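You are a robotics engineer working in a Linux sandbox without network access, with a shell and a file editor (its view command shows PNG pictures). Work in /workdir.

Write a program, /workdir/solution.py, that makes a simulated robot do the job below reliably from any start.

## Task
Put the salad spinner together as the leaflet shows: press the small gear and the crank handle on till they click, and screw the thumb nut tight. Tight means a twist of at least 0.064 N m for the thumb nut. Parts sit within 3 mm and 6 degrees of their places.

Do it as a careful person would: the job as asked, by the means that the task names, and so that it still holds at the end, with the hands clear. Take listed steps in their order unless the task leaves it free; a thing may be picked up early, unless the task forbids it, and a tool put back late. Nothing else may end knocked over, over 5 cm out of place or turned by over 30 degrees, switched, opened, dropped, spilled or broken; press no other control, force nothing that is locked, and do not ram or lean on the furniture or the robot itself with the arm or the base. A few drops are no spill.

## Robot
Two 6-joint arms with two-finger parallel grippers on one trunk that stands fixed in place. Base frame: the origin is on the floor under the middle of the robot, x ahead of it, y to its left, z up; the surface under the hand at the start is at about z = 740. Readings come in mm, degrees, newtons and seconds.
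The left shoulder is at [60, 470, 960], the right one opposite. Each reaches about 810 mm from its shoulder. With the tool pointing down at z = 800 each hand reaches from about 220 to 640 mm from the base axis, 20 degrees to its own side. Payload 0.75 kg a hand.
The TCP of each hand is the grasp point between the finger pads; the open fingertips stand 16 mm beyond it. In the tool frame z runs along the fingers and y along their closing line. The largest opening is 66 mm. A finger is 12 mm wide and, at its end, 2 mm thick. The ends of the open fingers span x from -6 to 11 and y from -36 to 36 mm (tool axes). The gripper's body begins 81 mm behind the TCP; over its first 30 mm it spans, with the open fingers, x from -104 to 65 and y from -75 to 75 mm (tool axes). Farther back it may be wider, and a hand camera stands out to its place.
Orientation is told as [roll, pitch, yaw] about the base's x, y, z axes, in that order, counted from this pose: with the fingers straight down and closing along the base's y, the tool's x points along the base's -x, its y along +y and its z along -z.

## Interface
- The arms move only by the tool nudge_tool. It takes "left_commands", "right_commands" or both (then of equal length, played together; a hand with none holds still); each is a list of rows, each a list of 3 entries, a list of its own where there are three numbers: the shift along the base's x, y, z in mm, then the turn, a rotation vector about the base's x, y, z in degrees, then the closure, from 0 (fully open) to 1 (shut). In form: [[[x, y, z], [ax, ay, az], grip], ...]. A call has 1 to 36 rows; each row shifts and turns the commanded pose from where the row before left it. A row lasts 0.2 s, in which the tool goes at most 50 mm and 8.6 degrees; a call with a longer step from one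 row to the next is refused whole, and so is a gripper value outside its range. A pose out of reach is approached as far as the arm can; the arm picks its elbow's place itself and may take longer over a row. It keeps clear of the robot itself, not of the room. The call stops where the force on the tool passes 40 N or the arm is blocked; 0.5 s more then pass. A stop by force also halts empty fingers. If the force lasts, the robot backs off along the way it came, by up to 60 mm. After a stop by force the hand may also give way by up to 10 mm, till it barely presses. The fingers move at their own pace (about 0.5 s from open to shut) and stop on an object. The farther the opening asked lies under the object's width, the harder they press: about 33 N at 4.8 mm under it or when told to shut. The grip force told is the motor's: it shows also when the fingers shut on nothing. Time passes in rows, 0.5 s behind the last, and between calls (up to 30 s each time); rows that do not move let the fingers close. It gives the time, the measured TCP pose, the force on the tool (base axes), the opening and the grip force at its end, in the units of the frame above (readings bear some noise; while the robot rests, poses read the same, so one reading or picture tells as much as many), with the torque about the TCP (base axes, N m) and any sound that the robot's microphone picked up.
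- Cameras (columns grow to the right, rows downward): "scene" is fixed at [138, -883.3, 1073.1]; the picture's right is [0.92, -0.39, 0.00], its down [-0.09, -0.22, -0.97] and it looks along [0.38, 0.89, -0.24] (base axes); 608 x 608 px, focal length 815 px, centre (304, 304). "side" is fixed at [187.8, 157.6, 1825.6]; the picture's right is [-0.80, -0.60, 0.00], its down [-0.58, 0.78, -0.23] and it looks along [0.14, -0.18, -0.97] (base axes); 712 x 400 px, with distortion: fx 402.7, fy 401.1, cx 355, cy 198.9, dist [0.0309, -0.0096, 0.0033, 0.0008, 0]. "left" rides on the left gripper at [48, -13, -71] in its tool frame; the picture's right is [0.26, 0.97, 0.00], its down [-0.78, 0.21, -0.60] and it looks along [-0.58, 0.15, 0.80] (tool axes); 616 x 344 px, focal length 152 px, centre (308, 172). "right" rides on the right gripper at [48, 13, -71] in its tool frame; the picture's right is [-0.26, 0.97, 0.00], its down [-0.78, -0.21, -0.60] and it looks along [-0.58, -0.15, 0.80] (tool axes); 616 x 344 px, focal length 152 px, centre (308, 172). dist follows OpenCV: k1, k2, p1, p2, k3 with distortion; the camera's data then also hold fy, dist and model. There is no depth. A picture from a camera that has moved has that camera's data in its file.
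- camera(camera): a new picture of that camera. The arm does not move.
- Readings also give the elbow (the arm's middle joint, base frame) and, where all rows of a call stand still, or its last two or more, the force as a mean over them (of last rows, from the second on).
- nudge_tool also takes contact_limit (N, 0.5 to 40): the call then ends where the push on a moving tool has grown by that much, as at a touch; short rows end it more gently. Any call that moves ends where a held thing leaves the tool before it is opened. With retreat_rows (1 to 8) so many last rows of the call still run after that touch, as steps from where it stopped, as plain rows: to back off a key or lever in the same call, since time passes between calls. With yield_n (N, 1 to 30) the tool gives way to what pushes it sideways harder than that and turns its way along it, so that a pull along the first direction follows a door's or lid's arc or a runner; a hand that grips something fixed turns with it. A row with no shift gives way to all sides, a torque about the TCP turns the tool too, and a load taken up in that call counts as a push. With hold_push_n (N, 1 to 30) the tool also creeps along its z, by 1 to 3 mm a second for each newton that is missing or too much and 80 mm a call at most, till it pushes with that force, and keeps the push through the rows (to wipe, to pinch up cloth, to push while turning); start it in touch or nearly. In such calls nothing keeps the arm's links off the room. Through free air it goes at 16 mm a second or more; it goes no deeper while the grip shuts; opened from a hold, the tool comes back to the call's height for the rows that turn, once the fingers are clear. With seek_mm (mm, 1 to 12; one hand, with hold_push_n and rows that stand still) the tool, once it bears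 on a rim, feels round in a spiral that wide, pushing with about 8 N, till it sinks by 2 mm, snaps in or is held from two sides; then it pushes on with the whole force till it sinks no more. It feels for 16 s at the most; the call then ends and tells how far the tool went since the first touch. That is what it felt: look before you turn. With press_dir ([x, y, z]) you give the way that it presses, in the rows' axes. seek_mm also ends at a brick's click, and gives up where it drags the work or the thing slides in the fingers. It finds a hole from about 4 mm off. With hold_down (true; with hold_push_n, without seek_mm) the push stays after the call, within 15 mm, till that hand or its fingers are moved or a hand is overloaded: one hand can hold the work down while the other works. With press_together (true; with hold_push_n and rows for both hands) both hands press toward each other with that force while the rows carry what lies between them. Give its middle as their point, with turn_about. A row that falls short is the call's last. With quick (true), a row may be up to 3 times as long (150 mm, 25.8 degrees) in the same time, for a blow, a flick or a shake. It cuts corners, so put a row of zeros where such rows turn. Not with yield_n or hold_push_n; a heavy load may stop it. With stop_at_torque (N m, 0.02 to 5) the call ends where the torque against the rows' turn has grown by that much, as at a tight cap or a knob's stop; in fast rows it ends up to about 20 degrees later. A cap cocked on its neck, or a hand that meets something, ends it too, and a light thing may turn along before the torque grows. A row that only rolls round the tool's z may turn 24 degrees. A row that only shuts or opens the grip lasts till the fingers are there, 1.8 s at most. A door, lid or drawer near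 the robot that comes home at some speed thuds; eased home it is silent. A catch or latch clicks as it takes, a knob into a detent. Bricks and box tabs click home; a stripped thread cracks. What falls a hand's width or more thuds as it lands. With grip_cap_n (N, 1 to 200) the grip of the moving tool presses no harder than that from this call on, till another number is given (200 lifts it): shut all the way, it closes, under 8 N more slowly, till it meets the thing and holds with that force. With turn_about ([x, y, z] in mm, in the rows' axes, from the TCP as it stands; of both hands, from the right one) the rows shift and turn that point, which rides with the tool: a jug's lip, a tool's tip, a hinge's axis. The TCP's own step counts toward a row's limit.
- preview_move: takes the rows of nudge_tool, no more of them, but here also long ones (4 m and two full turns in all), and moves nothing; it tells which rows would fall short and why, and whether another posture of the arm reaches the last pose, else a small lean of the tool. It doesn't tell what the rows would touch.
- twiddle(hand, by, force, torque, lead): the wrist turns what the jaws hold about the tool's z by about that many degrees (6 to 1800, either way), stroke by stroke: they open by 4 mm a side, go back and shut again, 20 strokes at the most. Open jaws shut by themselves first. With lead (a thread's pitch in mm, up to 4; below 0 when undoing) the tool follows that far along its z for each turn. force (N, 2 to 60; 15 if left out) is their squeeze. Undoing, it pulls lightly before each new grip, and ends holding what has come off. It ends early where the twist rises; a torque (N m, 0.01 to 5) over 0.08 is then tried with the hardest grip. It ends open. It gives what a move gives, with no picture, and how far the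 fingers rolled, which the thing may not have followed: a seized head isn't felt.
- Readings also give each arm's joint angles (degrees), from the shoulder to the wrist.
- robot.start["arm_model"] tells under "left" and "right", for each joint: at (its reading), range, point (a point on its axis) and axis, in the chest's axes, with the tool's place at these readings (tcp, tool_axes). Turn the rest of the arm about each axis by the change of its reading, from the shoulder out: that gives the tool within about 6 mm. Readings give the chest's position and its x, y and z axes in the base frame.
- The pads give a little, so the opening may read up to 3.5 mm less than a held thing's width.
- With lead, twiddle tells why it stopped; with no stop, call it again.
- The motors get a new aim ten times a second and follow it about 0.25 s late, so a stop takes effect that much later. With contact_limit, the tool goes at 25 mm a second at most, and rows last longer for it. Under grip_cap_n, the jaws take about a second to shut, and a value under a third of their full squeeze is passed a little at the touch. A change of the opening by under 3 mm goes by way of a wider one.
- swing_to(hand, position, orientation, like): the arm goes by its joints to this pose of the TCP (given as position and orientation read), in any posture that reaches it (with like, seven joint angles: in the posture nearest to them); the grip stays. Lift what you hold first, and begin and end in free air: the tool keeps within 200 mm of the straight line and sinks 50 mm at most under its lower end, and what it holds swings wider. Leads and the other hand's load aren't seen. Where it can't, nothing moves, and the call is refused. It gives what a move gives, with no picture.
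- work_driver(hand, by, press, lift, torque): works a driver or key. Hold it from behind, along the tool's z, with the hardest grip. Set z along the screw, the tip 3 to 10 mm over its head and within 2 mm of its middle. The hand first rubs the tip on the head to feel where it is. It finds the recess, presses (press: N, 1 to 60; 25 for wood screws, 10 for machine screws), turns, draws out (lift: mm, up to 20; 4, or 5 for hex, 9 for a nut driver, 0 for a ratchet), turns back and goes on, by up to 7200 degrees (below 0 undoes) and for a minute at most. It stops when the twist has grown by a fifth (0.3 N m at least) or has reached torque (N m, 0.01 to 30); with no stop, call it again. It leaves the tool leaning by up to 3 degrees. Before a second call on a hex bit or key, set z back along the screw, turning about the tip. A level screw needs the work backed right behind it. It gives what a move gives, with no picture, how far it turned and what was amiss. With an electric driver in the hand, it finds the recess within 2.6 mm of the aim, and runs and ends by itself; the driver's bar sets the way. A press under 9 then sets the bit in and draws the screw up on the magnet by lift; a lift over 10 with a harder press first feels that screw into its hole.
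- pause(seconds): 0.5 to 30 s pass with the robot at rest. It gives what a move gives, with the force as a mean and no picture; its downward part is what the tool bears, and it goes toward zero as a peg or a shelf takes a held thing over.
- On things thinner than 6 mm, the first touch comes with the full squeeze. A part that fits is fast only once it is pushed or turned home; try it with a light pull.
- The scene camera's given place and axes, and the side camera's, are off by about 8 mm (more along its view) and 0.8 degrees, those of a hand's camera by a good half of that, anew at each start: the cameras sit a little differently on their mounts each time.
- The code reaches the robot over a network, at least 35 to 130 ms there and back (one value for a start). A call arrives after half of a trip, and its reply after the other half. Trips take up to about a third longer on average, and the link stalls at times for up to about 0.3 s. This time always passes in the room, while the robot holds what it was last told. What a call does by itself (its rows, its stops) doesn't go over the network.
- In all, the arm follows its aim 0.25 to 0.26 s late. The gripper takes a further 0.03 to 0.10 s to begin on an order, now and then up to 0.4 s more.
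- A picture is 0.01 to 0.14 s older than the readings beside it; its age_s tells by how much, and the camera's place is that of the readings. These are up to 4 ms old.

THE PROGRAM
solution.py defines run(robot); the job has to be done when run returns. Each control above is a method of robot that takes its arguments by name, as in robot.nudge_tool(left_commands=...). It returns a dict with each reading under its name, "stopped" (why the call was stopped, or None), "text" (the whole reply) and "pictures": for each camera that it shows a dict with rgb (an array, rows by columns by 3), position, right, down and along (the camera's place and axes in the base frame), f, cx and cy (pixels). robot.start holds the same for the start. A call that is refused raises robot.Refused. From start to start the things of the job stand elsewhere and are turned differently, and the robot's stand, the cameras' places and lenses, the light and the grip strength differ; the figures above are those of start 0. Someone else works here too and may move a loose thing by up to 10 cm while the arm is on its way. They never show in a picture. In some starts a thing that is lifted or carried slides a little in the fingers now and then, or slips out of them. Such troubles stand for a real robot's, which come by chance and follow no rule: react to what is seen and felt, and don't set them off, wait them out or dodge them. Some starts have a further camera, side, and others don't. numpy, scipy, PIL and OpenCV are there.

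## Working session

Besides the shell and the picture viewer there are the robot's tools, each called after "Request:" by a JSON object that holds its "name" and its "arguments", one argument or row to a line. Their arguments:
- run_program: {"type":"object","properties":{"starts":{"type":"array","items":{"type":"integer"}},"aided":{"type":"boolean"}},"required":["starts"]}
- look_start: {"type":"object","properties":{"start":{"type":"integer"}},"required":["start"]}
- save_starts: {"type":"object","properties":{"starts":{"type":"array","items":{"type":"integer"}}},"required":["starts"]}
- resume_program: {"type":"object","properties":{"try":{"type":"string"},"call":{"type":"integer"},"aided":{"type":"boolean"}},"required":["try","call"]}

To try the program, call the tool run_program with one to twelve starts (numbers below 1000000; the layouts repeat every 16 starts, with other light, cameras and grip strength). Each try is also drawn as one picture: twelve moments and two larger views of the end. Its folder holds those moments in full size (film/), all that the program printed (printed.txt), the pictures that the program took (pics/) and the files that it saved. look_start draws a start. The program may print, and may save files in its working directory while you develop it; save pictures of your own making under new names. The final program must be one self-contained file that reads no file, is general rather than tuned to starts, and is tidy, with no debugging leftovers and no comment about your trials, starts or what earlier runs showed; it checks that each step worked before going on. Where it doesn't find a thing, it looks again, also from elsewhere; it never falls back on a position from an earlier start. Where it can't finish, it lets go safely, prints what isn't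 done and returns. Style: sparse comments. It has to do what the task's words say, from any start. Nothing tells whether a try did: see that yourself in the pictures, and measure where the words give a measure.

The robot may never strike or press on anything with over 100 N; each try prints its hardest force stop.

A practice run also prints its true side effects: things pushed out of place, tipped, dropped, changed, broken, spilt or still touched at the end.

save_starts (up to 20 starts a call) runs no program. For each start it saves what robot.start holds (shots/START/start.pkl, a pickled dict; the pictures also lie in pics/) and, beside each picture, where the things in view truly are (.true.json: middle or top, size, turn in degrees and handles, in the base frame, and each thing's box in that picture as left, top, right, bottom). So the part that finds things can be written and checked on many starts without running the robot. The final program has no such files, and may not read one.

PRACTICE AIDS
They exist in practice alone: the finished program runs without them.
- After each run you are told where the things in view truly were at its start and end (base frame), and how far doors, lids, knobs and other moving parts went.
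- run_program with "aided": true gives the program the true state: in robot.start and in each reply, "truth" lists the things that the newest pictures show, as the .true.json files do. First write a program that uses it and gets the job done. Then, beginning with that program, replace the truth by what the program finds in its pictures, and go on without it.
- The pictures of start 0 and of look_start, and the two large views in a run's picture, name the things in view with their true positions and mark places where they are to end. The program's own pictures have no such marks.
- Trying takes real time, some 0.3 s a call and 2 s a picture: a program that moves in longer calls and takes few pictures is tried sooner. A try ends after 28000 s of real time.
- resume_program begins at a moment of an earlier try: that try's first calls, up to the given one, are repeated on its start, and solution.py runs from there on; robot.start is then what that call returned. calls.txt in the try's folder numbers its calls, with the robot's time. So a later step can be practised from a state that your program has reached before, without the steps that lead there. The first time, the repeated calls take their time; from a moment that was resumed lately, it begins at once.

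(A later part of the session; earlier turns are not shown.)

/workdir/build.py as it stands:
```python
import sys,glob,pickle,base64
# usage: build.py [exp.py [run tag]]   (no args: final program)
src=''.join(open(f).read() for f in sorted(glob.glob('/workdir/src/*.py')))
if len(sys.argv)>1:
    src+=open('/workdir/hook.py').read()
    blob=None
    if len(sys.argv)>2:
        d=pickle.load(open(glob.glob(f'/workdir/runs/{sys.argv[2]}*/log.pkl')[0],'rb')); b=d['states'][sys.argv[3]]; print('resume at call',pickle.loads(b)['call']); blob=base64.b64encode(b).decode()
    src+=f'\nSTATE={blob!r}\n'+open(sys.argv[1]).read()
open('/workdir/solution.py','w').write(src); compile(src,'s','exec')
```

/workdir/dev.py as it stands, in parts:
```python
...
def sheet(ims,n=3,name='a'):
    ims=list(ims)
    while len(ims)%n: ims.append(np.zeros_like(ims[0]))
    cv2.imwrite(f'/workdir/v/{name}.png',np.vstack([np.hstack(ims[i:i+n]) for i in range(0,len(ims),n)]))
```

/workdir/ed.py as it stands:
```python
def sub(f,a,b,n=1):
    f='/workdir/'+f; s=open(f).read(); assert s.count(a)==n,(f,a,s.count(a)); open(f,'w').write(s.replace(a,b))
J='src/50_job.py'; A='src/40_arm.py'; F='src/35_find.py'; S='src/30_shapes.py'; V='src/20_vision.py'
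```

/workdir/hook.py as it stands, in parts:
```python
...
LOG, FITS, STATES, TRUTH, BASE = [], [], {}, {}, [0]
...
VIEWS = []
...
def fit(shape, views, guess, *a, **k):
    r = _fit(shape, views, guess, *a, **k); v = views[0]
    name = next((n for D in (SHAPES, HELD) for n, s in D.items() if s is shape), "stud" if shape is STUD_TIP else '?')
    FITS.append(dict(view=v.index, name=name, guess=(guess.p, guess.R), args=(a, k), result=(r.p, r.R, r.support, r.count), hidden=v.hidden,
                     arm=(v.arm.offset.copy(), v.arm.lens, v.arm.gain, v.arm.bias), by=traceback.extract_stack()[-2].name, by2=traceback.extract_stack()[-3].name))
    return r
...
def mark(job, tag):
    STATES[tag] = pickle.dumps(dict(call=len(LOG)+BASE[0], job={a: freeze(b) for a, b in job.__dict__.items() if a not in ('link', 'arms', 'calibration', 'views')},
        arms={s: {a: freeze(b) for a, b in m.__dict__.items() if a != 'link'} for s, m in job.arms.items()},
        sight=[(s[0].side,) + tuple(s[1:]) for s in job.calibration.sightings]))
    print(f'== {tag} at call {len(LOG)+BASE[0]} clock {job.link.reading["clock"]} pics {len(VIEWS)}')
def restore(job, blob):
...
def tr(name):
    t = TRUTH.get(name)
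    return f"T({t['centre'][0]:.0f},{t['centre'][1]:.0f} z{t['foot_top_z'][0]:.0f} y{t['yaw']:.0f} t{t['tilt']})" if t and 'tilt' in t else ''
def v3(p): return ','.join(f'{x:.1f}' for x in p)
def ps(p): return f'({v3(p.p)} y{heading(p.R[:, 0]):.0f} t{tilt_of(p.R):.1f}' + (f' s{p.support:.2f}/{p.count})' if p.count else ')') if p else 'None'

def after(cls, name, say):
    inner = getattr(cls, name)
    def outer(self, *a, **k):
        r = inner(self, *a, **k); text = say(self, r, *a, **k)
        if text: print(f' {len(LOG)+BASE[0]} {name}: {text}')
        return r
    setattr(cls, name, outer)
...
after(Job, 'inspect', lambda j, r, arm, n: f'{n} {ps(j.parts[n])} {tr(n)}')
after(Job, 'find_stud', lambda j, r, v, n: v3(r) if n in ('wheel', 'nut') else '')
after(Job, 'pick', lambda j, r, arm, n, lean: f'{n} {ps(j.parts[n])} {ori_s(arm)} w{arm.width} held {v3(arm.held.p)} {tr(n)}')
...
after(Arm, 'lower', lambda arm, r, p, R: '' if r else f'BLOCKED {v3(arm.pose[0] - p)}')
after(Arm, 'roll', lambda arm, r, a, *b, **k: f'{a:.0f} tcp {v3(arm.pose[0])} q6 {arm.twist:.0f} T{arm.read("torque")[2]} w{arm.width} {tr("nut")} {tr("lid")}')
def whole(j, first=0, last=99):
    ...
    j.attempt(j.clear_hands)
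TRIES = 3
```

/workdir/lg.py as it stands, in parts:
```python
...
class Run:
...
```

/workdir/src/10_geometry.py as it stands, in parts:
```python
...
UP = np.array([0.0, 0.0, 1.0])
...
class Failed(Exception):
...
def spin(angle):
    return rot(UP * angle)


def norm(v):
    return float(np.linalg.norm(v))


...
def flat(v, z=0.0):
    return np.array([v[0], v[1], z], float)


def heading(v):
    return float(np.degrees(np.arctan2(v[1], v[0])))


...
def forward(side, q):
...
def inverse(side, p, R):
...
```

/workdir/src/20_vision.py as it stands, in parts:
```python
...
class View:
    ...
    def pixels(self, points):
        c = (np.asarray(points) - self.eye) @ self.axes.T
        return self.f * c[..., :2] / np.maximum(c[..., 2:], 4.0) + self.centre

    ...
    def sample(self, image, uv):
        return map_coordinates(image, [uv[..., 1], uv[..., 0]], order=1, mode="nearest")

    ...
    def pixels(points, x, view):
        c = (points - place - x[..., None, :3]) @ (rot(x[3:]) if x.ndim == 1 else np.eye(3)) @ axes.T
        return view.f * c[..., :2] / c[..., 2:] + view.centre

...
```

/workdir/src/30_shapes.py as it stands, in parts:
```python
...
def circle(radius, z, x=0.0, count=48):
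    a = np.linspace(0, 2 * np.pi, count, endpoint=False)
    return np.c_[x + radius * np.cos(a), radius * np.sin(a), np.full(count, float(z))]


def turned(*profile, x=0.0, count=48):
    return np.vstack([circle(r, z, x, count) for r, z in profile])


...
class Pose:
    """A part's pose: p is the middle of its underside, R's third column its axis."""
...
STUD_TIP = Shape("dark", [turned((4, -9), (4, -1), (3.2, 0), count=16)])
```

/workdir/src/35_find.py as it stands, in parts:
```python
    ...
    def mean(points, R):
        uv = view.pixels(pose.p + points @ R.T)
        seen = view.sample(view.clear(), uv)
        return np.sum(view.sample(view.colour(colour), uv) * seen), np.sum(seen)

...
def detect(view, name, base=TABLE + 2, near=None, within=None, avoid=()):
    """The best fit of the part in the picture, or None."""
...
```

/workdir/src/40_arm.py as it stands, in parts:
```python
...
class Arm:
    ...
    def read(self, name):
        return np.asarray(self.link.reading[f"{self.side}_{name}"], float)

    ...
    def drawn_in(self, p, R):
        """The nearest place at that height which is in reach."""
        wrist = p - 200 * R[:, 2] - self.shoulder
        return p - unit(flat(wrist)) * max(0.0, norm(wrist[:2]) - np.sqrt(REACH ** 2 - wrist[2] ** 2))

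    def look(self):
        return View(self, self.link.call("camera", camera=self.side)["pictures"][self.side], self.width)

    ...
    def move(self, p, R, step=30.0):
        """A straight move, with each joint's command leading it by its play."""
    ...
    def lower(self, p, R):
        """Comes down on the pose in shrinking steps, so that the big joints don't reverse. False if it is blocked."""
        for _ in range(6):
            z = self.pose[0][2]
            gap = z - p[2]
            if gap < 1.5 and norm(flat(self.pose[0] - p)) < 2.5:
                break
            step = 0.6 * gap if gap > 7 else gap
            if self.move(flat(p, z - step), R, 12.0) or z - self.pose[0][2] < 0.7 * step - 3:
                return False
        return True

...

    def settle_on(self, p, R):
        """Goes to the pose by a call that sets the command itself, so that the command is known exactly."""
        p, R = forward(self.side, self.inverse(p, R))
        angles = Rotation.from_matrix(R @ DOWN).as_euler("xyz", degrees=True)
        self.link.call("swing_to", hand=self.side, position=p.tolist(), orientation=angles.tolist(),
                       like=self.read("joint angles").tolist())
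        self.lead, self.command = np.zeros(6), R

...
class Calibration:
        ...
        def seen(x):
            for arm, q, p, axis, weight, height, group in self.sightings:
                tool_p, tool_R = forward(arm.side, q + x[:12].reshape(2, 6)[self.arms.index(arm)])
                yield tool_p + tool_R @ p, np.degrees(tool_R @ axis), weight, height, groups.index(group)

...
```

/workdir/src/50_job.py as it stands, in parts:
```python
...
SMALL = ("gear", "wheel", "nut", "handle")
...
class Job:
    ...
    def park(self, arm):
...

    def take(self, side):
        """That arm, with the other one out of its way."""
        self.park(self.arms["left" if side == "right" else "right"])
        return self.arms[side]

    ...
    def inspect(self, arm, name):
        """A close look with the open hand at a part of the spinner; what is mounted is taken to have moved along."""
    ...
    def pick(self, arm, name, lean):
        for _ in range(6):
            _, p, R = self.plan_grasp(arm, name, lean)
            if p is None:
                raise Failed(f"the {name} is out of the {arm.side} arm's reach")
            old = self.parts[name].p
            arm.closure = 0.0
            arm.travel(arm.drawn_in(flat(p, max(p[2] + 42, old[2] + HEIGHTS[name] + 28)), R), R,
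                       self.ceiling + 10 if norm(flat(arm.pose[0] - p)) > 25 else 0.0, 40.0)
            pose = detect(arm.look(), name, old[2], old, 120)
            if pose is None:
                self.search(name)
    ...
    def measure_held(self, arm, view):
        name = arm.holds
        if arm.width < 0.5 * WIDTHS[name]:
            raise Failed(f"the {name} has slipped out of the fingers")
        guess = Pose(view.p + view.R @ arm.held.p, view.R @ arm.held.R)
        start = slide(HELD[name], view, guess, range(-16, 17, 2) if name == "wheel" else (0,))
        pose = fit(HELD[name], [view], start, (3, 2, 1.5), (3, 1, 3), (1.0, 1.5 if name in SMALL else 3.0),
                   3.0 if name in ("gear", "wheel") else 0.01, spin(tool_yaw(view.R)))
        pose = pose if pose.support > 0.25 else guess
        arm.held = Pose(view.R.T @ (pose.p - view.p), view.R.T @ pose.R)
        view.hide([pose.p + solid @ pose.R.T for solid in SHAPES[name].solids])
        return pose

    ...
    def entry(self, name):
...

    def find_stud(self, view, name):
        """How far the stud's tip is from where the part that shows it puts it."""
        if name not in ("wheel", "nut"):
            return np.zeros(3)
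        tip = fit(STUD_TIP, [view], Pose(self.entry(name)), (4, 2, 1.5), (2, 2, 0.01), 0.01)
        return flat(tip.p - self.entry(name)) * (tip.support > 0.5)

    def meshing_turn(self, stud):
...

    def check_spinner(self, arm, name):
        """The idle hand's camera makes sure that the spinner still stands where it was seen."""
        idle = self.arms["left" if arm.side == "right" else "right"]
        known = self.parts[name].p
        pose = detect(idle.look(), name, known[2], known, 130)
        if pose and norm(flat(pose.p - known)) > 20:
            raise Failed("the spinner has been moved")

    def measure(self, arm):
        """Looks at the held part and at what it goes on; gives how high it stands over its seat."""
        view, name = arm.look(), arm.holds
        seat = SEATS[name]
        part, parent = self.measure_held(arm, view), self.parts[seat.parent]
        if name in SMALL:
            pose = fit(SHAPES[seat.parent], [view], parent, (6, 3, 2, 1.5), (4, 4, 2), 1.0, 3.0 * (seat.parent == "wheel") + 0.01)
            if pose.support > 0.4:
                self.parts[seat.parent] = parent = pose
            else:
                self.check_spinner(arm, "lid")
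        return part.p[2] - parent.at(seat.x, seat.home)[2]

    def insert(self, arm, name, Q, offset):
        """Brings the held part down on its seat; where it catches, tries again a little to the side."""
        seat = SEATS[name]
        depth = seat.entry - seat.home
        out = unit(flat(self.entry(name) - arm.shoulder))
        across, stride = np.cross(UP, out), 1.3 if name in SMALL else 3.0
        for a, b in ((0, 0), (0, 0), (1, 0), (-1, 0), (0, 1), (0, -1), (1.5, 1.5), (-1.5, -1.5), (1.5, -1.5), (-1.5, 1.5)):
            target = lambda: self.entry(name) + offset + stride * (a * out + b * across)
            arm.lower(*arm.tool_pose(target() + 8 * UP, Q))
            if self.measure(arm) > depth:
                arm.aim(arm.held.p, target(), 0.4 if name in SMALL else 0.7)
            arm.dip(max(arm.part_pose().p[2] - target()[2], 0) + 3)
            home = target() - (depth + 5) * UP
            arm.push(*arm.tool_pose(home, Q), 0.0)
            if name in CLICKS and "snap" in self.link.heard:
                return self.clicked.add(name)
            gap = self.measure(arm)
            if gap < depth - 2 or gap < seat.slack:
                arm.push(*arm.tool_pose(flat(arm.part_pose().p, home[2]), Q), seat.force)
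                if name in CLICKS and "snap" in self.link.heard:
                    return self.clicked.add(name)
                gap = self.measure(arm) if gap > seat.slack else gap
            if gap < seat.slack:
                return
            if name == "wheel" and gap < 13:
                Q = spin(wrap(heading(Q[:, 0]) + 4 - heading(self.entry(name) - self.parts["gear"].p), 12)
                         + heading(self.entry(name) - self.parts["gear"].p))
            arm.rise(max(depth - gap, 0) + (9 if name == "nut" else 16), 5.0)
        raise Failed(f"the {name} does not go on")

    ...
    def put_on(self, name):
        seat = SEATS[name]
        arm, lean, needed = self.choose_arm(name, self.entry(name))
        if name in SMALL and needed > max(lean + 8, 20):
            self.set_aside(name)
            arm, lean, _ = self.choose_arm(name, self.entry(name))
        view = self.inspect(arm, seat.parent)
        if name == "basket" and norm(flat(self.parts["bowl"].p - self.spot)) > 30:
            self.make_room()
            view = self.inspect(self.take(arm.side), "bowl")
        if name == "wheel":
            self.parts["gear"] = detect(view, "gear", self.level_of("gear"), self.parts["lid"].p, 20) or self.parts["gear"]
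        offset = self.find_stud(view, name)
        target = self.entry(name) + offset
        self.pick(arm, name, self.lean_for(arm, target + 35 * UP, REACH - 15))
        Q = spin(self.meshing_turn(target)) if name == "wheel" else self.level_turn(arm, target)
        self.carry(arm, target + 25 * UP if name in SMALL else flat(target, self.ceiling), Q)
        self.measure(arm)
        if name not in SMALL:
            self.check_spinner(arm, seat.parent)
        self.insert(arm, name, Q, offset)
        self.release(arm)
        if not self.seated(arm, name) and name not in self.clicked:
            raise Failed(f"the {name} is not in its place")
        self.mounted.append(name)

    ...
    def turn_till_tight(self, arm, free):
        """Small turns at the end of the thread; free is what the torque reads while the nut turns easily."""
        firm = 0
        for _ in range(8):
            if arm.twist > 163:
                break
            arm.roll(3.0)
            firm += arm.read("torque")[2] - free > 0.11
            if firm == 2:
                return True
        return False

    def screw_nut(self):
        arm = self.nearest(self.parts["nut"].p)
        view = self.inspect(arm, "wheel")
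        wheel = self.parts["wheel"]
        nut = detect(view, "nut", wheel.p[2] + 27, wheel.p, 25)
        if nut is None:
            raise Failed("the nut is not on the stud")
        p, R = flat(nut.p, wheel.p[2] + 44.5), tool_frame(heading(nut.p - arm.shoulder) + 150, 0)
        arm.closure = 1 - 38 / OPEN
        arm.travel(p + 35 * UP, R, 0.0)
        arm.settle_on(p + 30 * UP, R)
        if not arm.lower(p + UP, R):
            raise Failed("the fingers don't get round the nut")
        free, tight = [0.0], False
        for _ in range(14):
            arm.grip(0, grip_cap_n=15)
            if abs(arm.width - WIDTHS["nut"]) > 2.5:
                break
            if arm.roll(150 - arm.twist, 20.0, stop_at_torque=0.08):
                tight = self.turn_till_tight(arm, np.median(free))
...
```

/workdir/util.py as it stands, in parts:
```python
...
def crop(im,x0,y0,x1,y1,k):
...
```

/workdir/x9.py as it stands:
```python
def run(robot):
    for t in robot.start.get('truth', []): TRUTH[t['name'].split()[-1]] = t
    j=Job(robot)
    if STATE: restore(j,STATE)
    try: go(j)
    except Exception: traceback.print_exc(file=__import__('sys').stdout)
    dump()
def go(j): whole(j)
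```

View /workdir/v/a.png

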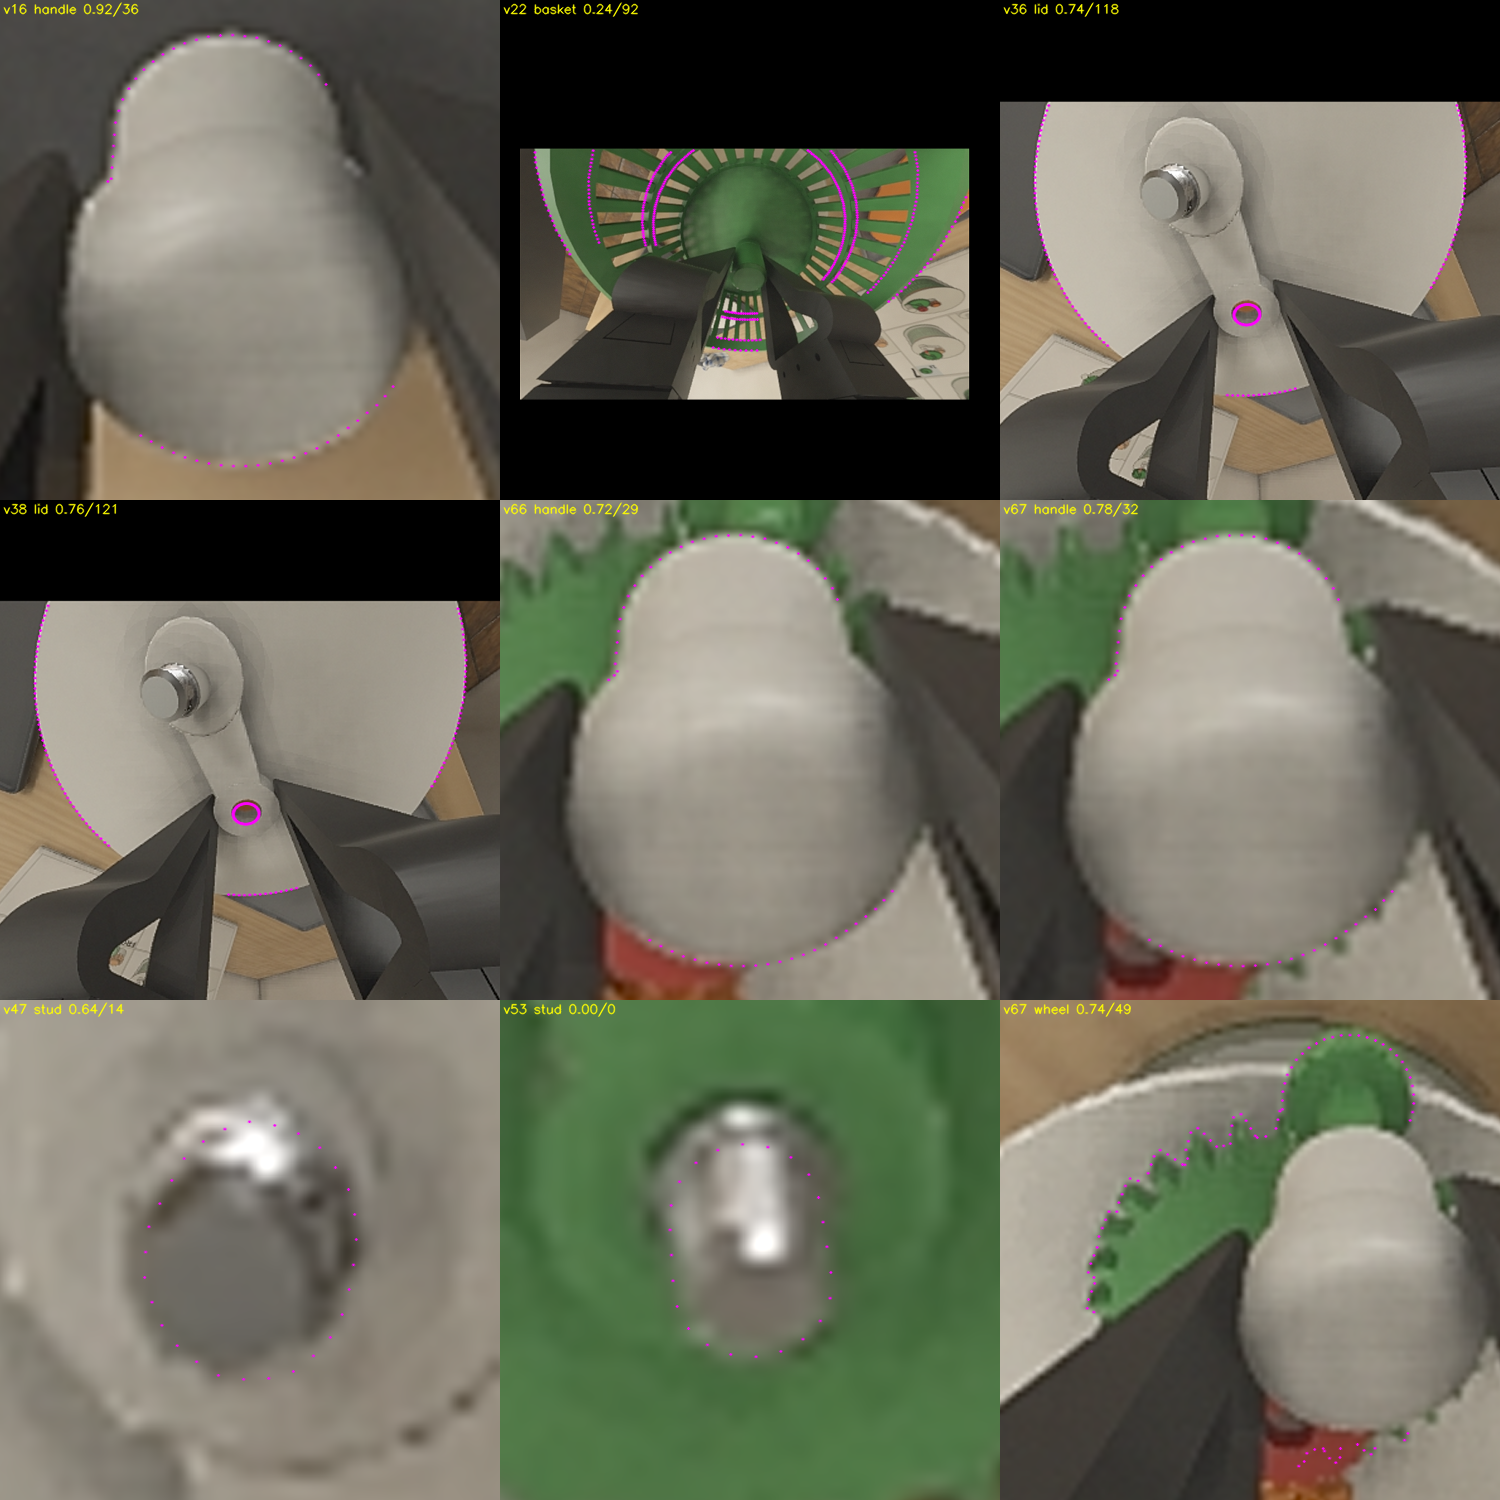

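```bash
cd /workdir && python3 - <<'E'
from ed import *
sub(A,'''        for _ in range(6):
            z = self.pose[0][2]
            gap = z - p[2]''','''        short = False
        for _ in range(6):
            z = self.pose[0][2]
            gap = z - p[2]''')
sub(A,'''            if self.move(flat(p, z - step), R, 12.0) or z - self.pose[0][2] < 0.7 * step - 3:
                return False
''','''            if self.move(flat(p, z - step), R, 12.0):
                return False
            again, short = short, z - self.pose[0][2] < 0.7 * step - 3
            if short and (again or self.read("ft_force")[2] > 7):
                return False
''')
sub(A,'''    def settle_on(self, p, R):
        """Goes to the pose by a call that sets the command itself, so that the command is known exactly."""
        p, R = forward(self.side, self.inverse(p, R))
''','''    def reset_command(self):
        """Rises a little by a call that sets the command itself, so that the command is known exactly."""
        p, R = forward(self.side, self.joints)
        p = self.drawn_in(p + 30 * UP, R)
''')
sub(A,'''        for _ in range(8):
            p, R = self.pose
            lever, miss''','''        for _ in range(int(4 / tolerance)):
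            p, R = self.pose
            lever, miss''')
sub(J,'0.4 if name in SMALL else 0.7','0.55 if name == "nut" else 0.8')
sub(J,'''        arm.settle_on(p + 30 * UP, R)
''','')
sub(J,'''        view = self.inspect(arm, "wheel")
        wheel = self.parts["wheel"]
        nut = detect(view, "nut", wheel.p[2] + 27''','''        arm.reset_command()
        view = self.inspect(arm, "wheel")
        wheel = self.parts["wheel"]
        nut = detect(view, "nut", wheel.p[2] + 27''')
sub(J,'pose.support > 0.25 else guess','pose.support > (0.1 if name == "basket" else 0.3) else guess')
sub(J,'''    def find_stud(self, view, name):
        """How far the stud's tip is from where the part that shows it puts it."""
        if name not in ("wheel", "nut"):
            return np.zeros(3)
        tip = fit(STUD_TIP, [view], Pose(self.entry(name)), (4, 2, 1.5), (2, 2, 0.01), 0.01)
        return flat(tip.p - self.entry(name)) * (tip.support > 0.5)
''','''    def find_stud(self, view):
        """Turns the lid's pose so that it agrees with the stud's tip."""
        lid = self.parts["lid"]
        tip = fit(STUD_TIP, [view], Pose(self.entry("wheel")), (4, 2, 1.5), (2, 2, 0.01), 0.01)
        if tip.support > 0.5:
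            lid.R = lid.R @ spin(heading(lid.R.T @ (tip.p - lid.p)))
''')
sub(J,'''    def check_spinner(self, arm, name):
        """The idle hand's camera makes sure that the spinner still stands where it was seen."""
        idle = self.arms["left" if arm.side == "right" else "right"]
        known = self.parts[name].p
        pose = detect(idle.look(), name, known[2], known, 130)
        if pose and norm(flat(pose.p - known)) > 20:
            raise Failed("the spinner has been moved")
''','''    def check_bowl(self, before):
        """Compares the bowl's foot with an earlier picture of the idle hand: a large part hides it from the busy one."""
        now = before.arm.look()
        foot = now.pixels(self.parts["bowl"].p + np.vstack([turned((r, 0), (r, 30)) for r in range(50, 100, 4)]))
        a, b = (np.diff(np.log([view.sample(gaussian_filter(layer, 1) + 15, foot) for layer in np.moveaxis(view.rgb, 2, 0)]), axis=0)
                for view in (before, now))
        changed = np.mean(np.linalg.norm(a - b - np.median(a - b, 1)[:, None], axis=0) > 0.09)
        if changed > 0.13:
            raise Failed("the spinner has been moved")
        return changed
''')
sub(J,'''            if pose.support > 0.4:
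                self.parts[seat.parent] = parent = pose
            else:
                self.check_spinner(arm, "lid")
''','''            if pose.support > 0.35:
                self.parts[seat.parent] = parent = pose
            elif part.p[2] > self.entry(name)[2] + 4:
                raise Failed(f"the {seat.parent} is not where it was")
''')
sub(J,'def insert(self, arm, name, Q, offset):','def insert(self, arm, name, Q):')
sub(J,'self.entry(name) + offset + stride','self.entry(name) + stride')
sub(J,'''        offset = self.find_stud(view, name)
        target = self.entry(name) + offset
''','''            self.find_stud(view)
        before = None if name in SMALL else self.other(arm.side).look()
        target = self.entry(name)
''')
sub(J,'''        if name not in SMALL:
            self.check_spinner(arm, seat.parent)
        self.insert(arm, name, Q, offset)''','''        if before:
            self.check_bowl(before)
        self.insert(arm, name, Q)''')
sub(J,'''    def take(self, side):
        """That arm, with the other one out of its way."""
        self.park(self.arms["left" if side == "right" else "right"])''','''    def other(self, side):
        return self.arms["left" if side == "right" else "right"]

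    def take(self, side):
        """That arm, with the other one out of its way."""
        self.park(self.other(side))''')
sub('hook.py','''after(Job, 'find_stud', lambda j, r, v, n: v3(r) if n in ('wheel', 'nut') else '')''','''after(Job, 'find_stud', lambda j, r, v: f'{ps(j.parts["lid"])} s{FITS[-1]["result"][2]:.2f} gear {ps(j.parts["gear"])} {tr("gear")}')''')
s=open('hook.py').read(); import re
s=re.sub(r"after\(Job, 'check_spinner'.*\n","after(Job, 'check_bowl', lambda j, r, b: f'{r:.3f}')\n",s)
s=s.replace("""print(f'== {tag} at call {len(LOG)+BASE[0]} clock {job.link.reading["clock"]} pics {len(VIEWS)}')""","""print(f'== {tag} at call {len(LOG)+BASE[0]} clock {job.link.reading["clock"]} pics {len(VIEWS)} cpu {time.process_time():.0f} wall {time.time()-T0:.0f}')""").replace("TRIES = 3","TRIES = 3; T0 = time.time()")
s=s.replace("""after(Arm, 'roll', lambda arm, r, a, *b, **k: f'{a:.0f}""","""after(Arm, 'roll', lambda arm, r, a, *b, **k: '' if a < 0 else f'{a:.0f}""")
open('hook.py','w').write(s)
E
python3 build.py x9.py
```

```text
(no output)
```

Request:
{"name": "run_program", "arguments": {
  "starts": [7]
}}

```text
start 7: the program ran to its end; ended at 266 s after 196 calls; force stops 0; side effects: none; picture: runs/028_start7/film.png
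truly, at the start (base frame, mm): spinner bowl middle [519.0, 132.0, 783.0], turned -84.0 degrees; spinner basket middle [428.0, 493.0, 776.0], turned -93.0 degrees; drive disc middle [574.0, 379.0, 766.0], turned -93.0 degrees; spinner lid middle [553.0, -98.0, 771.0], turned -92.0 degrees; crank wheel middle [390.0, -200.0, 762.0], turned 84.0 degrees; small gear middle [320.0, 231.0, 747.0], turned -152.0 degrees; thumb nut middle [347.0, -80.0, 751.0], turned 165.0 degrees; crank handle middle [604.0, -217.0, 759.0], turned 73.0 degrees; black parts tray middle [490.0, -141.0, 746.0], turned -92.0 degrees; grey parts tray middle [500.0, 439.0, 746.0], turned -93.0 degrees
truly, at the end (base frame, mm): spinner bowl middle [372.0, 90.0, 783.0], turned -87.0 degrees; spinner basket middle [371.0, 91.0, 781.0], turned -147.0 degrees; drive disc middle [578.0, 379.0, 766.0], turned -90.0 degrees; spinner lid middle [553.0, -98.0, 771.0], turned -92.0 degrees; crank wheel middle [390.0, -200.0, 762.0], turned 84.0 degrees; small gear middle [320.0, 231.0, 747.0], turned -152.0 degrees; thumb nut middle [343.0, -339.0, 747.0], turned 6.0 degrees; crank handle middle [604.0, -217.0, 759.0], turned 73.0 degrees; grey parts tray middle [500.0, 439.0, 746.0], turned -93.0 degrees; black parts tray middle [490.0, -141.0, 746.0], turned -92.0 degrees; green napkin middle [498.0, -486.0, 758.0]
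) gear(321.4,233.3,742.2) front 307 l[-0.0,-0.0,-0.0,0.8,-0.9,-2.7] r[0.0,-0.0,0.3,-0.7,1.1,2.8]
== 0 at call 22 clock 38.4 pics 10 cpu 24 wall 71
 26 inspect: bowl (521.3,130.1,741.2 y-0 t0.1 s0.99/246) 
 26 choose_spot: 376.0,92.0,740.0
 38 pick: nut (341.7,-81.5,743.6 y-0 t0.0 s0.88/45) r lean0 q6 -132 str479 w26.3 held 1.9,0.0,19.5 
 48 push: 0.0 (338.3,-340.4,737.2 y-159 t0.5)  F4
 50 set_down: 340.0,-340.0,740.0
 54 inspect: bowl (521.2,129.8,741.0 y-0 t0.2 s1.00/245) 
 72 inspect: bowl (373.9,88.9,741.2 y-0 t0.7 s1.00/246) 
== 1 at call 72 clock 126.1 pics 17 cpu 26 wall 189
 74 inspect: bowl (374.2,88.9,741.0 y-0 t0.5 s1.00/250) 
 84 pick: basket (430.4,491.0,744.4 y-0 t0.2 s0.94/128) l lean0 q6 -3 str375 w23.8 held 1.4,-0.0,28.8 
 87 measure: gap 101.7 off 0.1,2.4 held 0.6,0.2,30.4 s0.36 w23.8 (374.4,91.5,851.5 y-54 t0.4)  F0
 88 check_bowl: 0.071
 93 measure: gap 24.7 off 0.2,-0.1 held 0.6,0.2,30.4 s0.32 w23.8 (374.5,89.1,774.8 y-54 t0.2)  F2
 95 dip: (373.1,91.0,761.9 y-54 t0.6)  F0
 101 push: 0.0 (373.3,89.9,747.8 y-54 t0.3)  F-0
 102 measure: gap -2.3 off -1.0,0.8 held 0.6,0.2,30.4 s0.32 w23.8 (373.3,89.9,747.8 y-54 t0.3)  F-0
 105 push: 4 (373.5,89.8,747.6 y-54 t0.4)  F-0
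 110 seated: True (373.0,90.3,749.2 y-0 t0.2 s0.93/201) rel -1.3,1.3,-0.8 
== 2 at call 110 clock 163.3 pics 25 cpu 29 wall 258
 112 inspect: basket (373.0,90.2,749.1 y-0 t0.3 s0.93/198) 
 122 pick: disc (577.1,377.3,743.6 y-0 t0.2 s1.00/177) l lean0 q6 -3 str531 w11.0 held 4.5,-0.0,26.8 
 125 measure: gap 50.0 off -0.4,-0.3 held 3.5,0.1,27.3 s0.89 w11.0 (372.7,90.2,856.7 y-40 t0.5)  F-2
Trouble: the spinner has been moved.
 136 push: 0.0 (577.0,375.1,743.5 y0 t0.4)  F-2
 138 set_down: 577.1,377.3,743.6
 141 inspect: basket (375.8,89.3,747.1 y0 t2.9 s0.71/153) 
 151 pick: disc (576.8,376.1,743.0 y0 t0.1 s1.00/173) l lean0 q6 -3 str532 w10.9 held 3.9,0.0,26.4 
 154 measure: gap 53.0 off 0.1,0.9 held 3.3,0.1,26.5 s0.93 w10.9 (374.3,93.0,858.1 y-40 t0.2)  F-1
Trouble: the spinner has been moved.
 164 push: 0.0 (578.5,375.7,743.5 y-0 t0.5)  F-0
 166 set_down: 576.8,376.1,743.0
 169 inspect: basket (375.4,90.1,747.5 y0 t2.5 s0.63/137) 
 179 pick: disc (578.9,376.9,743.6 y0 t0.1 s1.00/171) l lean0 q6 -3 str530 w10.7 held 2.1,0.0,25.6 
 182 measure: gap 52.1 off -0.7,2.5 held 1.9,0.1,26.5 s0.95 w10.7 (372.2,93.7,857.1 y-40 t0.7)  F-1
Trouble: the spinner has been moved.
NOT DONE put the drive disc on
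 192 push: 0.0 (580.4,375.5,743.1 y-0 t0.5)  F-1
 194 set_down: 578.9,376.9,743.6
```

```bash
cd /workdir && head -3 runs/028*/printed.txt | cut -c1-400 && cat > t24.py <<'E'
from lg import *
r=Run('028'); V=r.d['views']
idx=[i for i,v in enumerate(V) if v['side']=='right' and v['call']>72]; print([(i,V[i]['call']) for i in idx])
ims=[]
for a,b in zip(idx[::2],idx[1::2]):
    A,B=r.view(a),r.view(b); c=B.pixels(np.array([373.,90,760])).astype(int)
    foot=B.pixels(np.array([374.,89,741])+np.vstack([turned((q,0),(q,30)) for q in range(50,100,4)]))
    ch=lambda v:np.diff(np.log(gaussian_filter(v.rgb,(1,1,0))+15),axis=2)
    d=np.linalg.norm(ch(A)-ch(B),axis=2); D=np.dstack([np.clip(d*1200,0,255)]*3)
    for im in (A.rgb[...,::-1],B.rgb[...,::-1],D):
        o=crop(im.astype(np.uint8),c[0]-50,c[1]-35,c[0]+50,c[1]+45,4)
        if im is D:
            for u in foot[::3]: cv2.circle(o,tuple(((u-c+[50.5,35.5])*4).astype(int)),1,(255,0,255),-1)
        ims.append(o)
sheet(ims,3)
E
python3 t24.py
```

```text
 22 survey: bowl(521.4,126.6,739.5) basket(431.7,492.4,744.9) disc(576.9,376.9,744.3) lid(547.0,-100.8,744.8) wheel(385.5,-213.3,741.1) nut(342.6,-82.2,741.9) handle(599.4,-220.0,742.6) gear(321.4,233.3,742.2) front 307 l[-0.0,-0.0,-0.0,0.8,-0.9,-2.7] r[0.0,-0.0,0.3,-0.7,1.1,2.8]
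== 0 at call 22 clock 38.4 pics 10 cpu 24 wall 71
 26 inspect: bowl (521.3,130.1,741.2 y-0 t0.1 s0.99/246) 
[(18, 75), (21, 88), (26, 113), (29, 126), (32, 142), (35, 155), (38, 170), (41, 183)]
```

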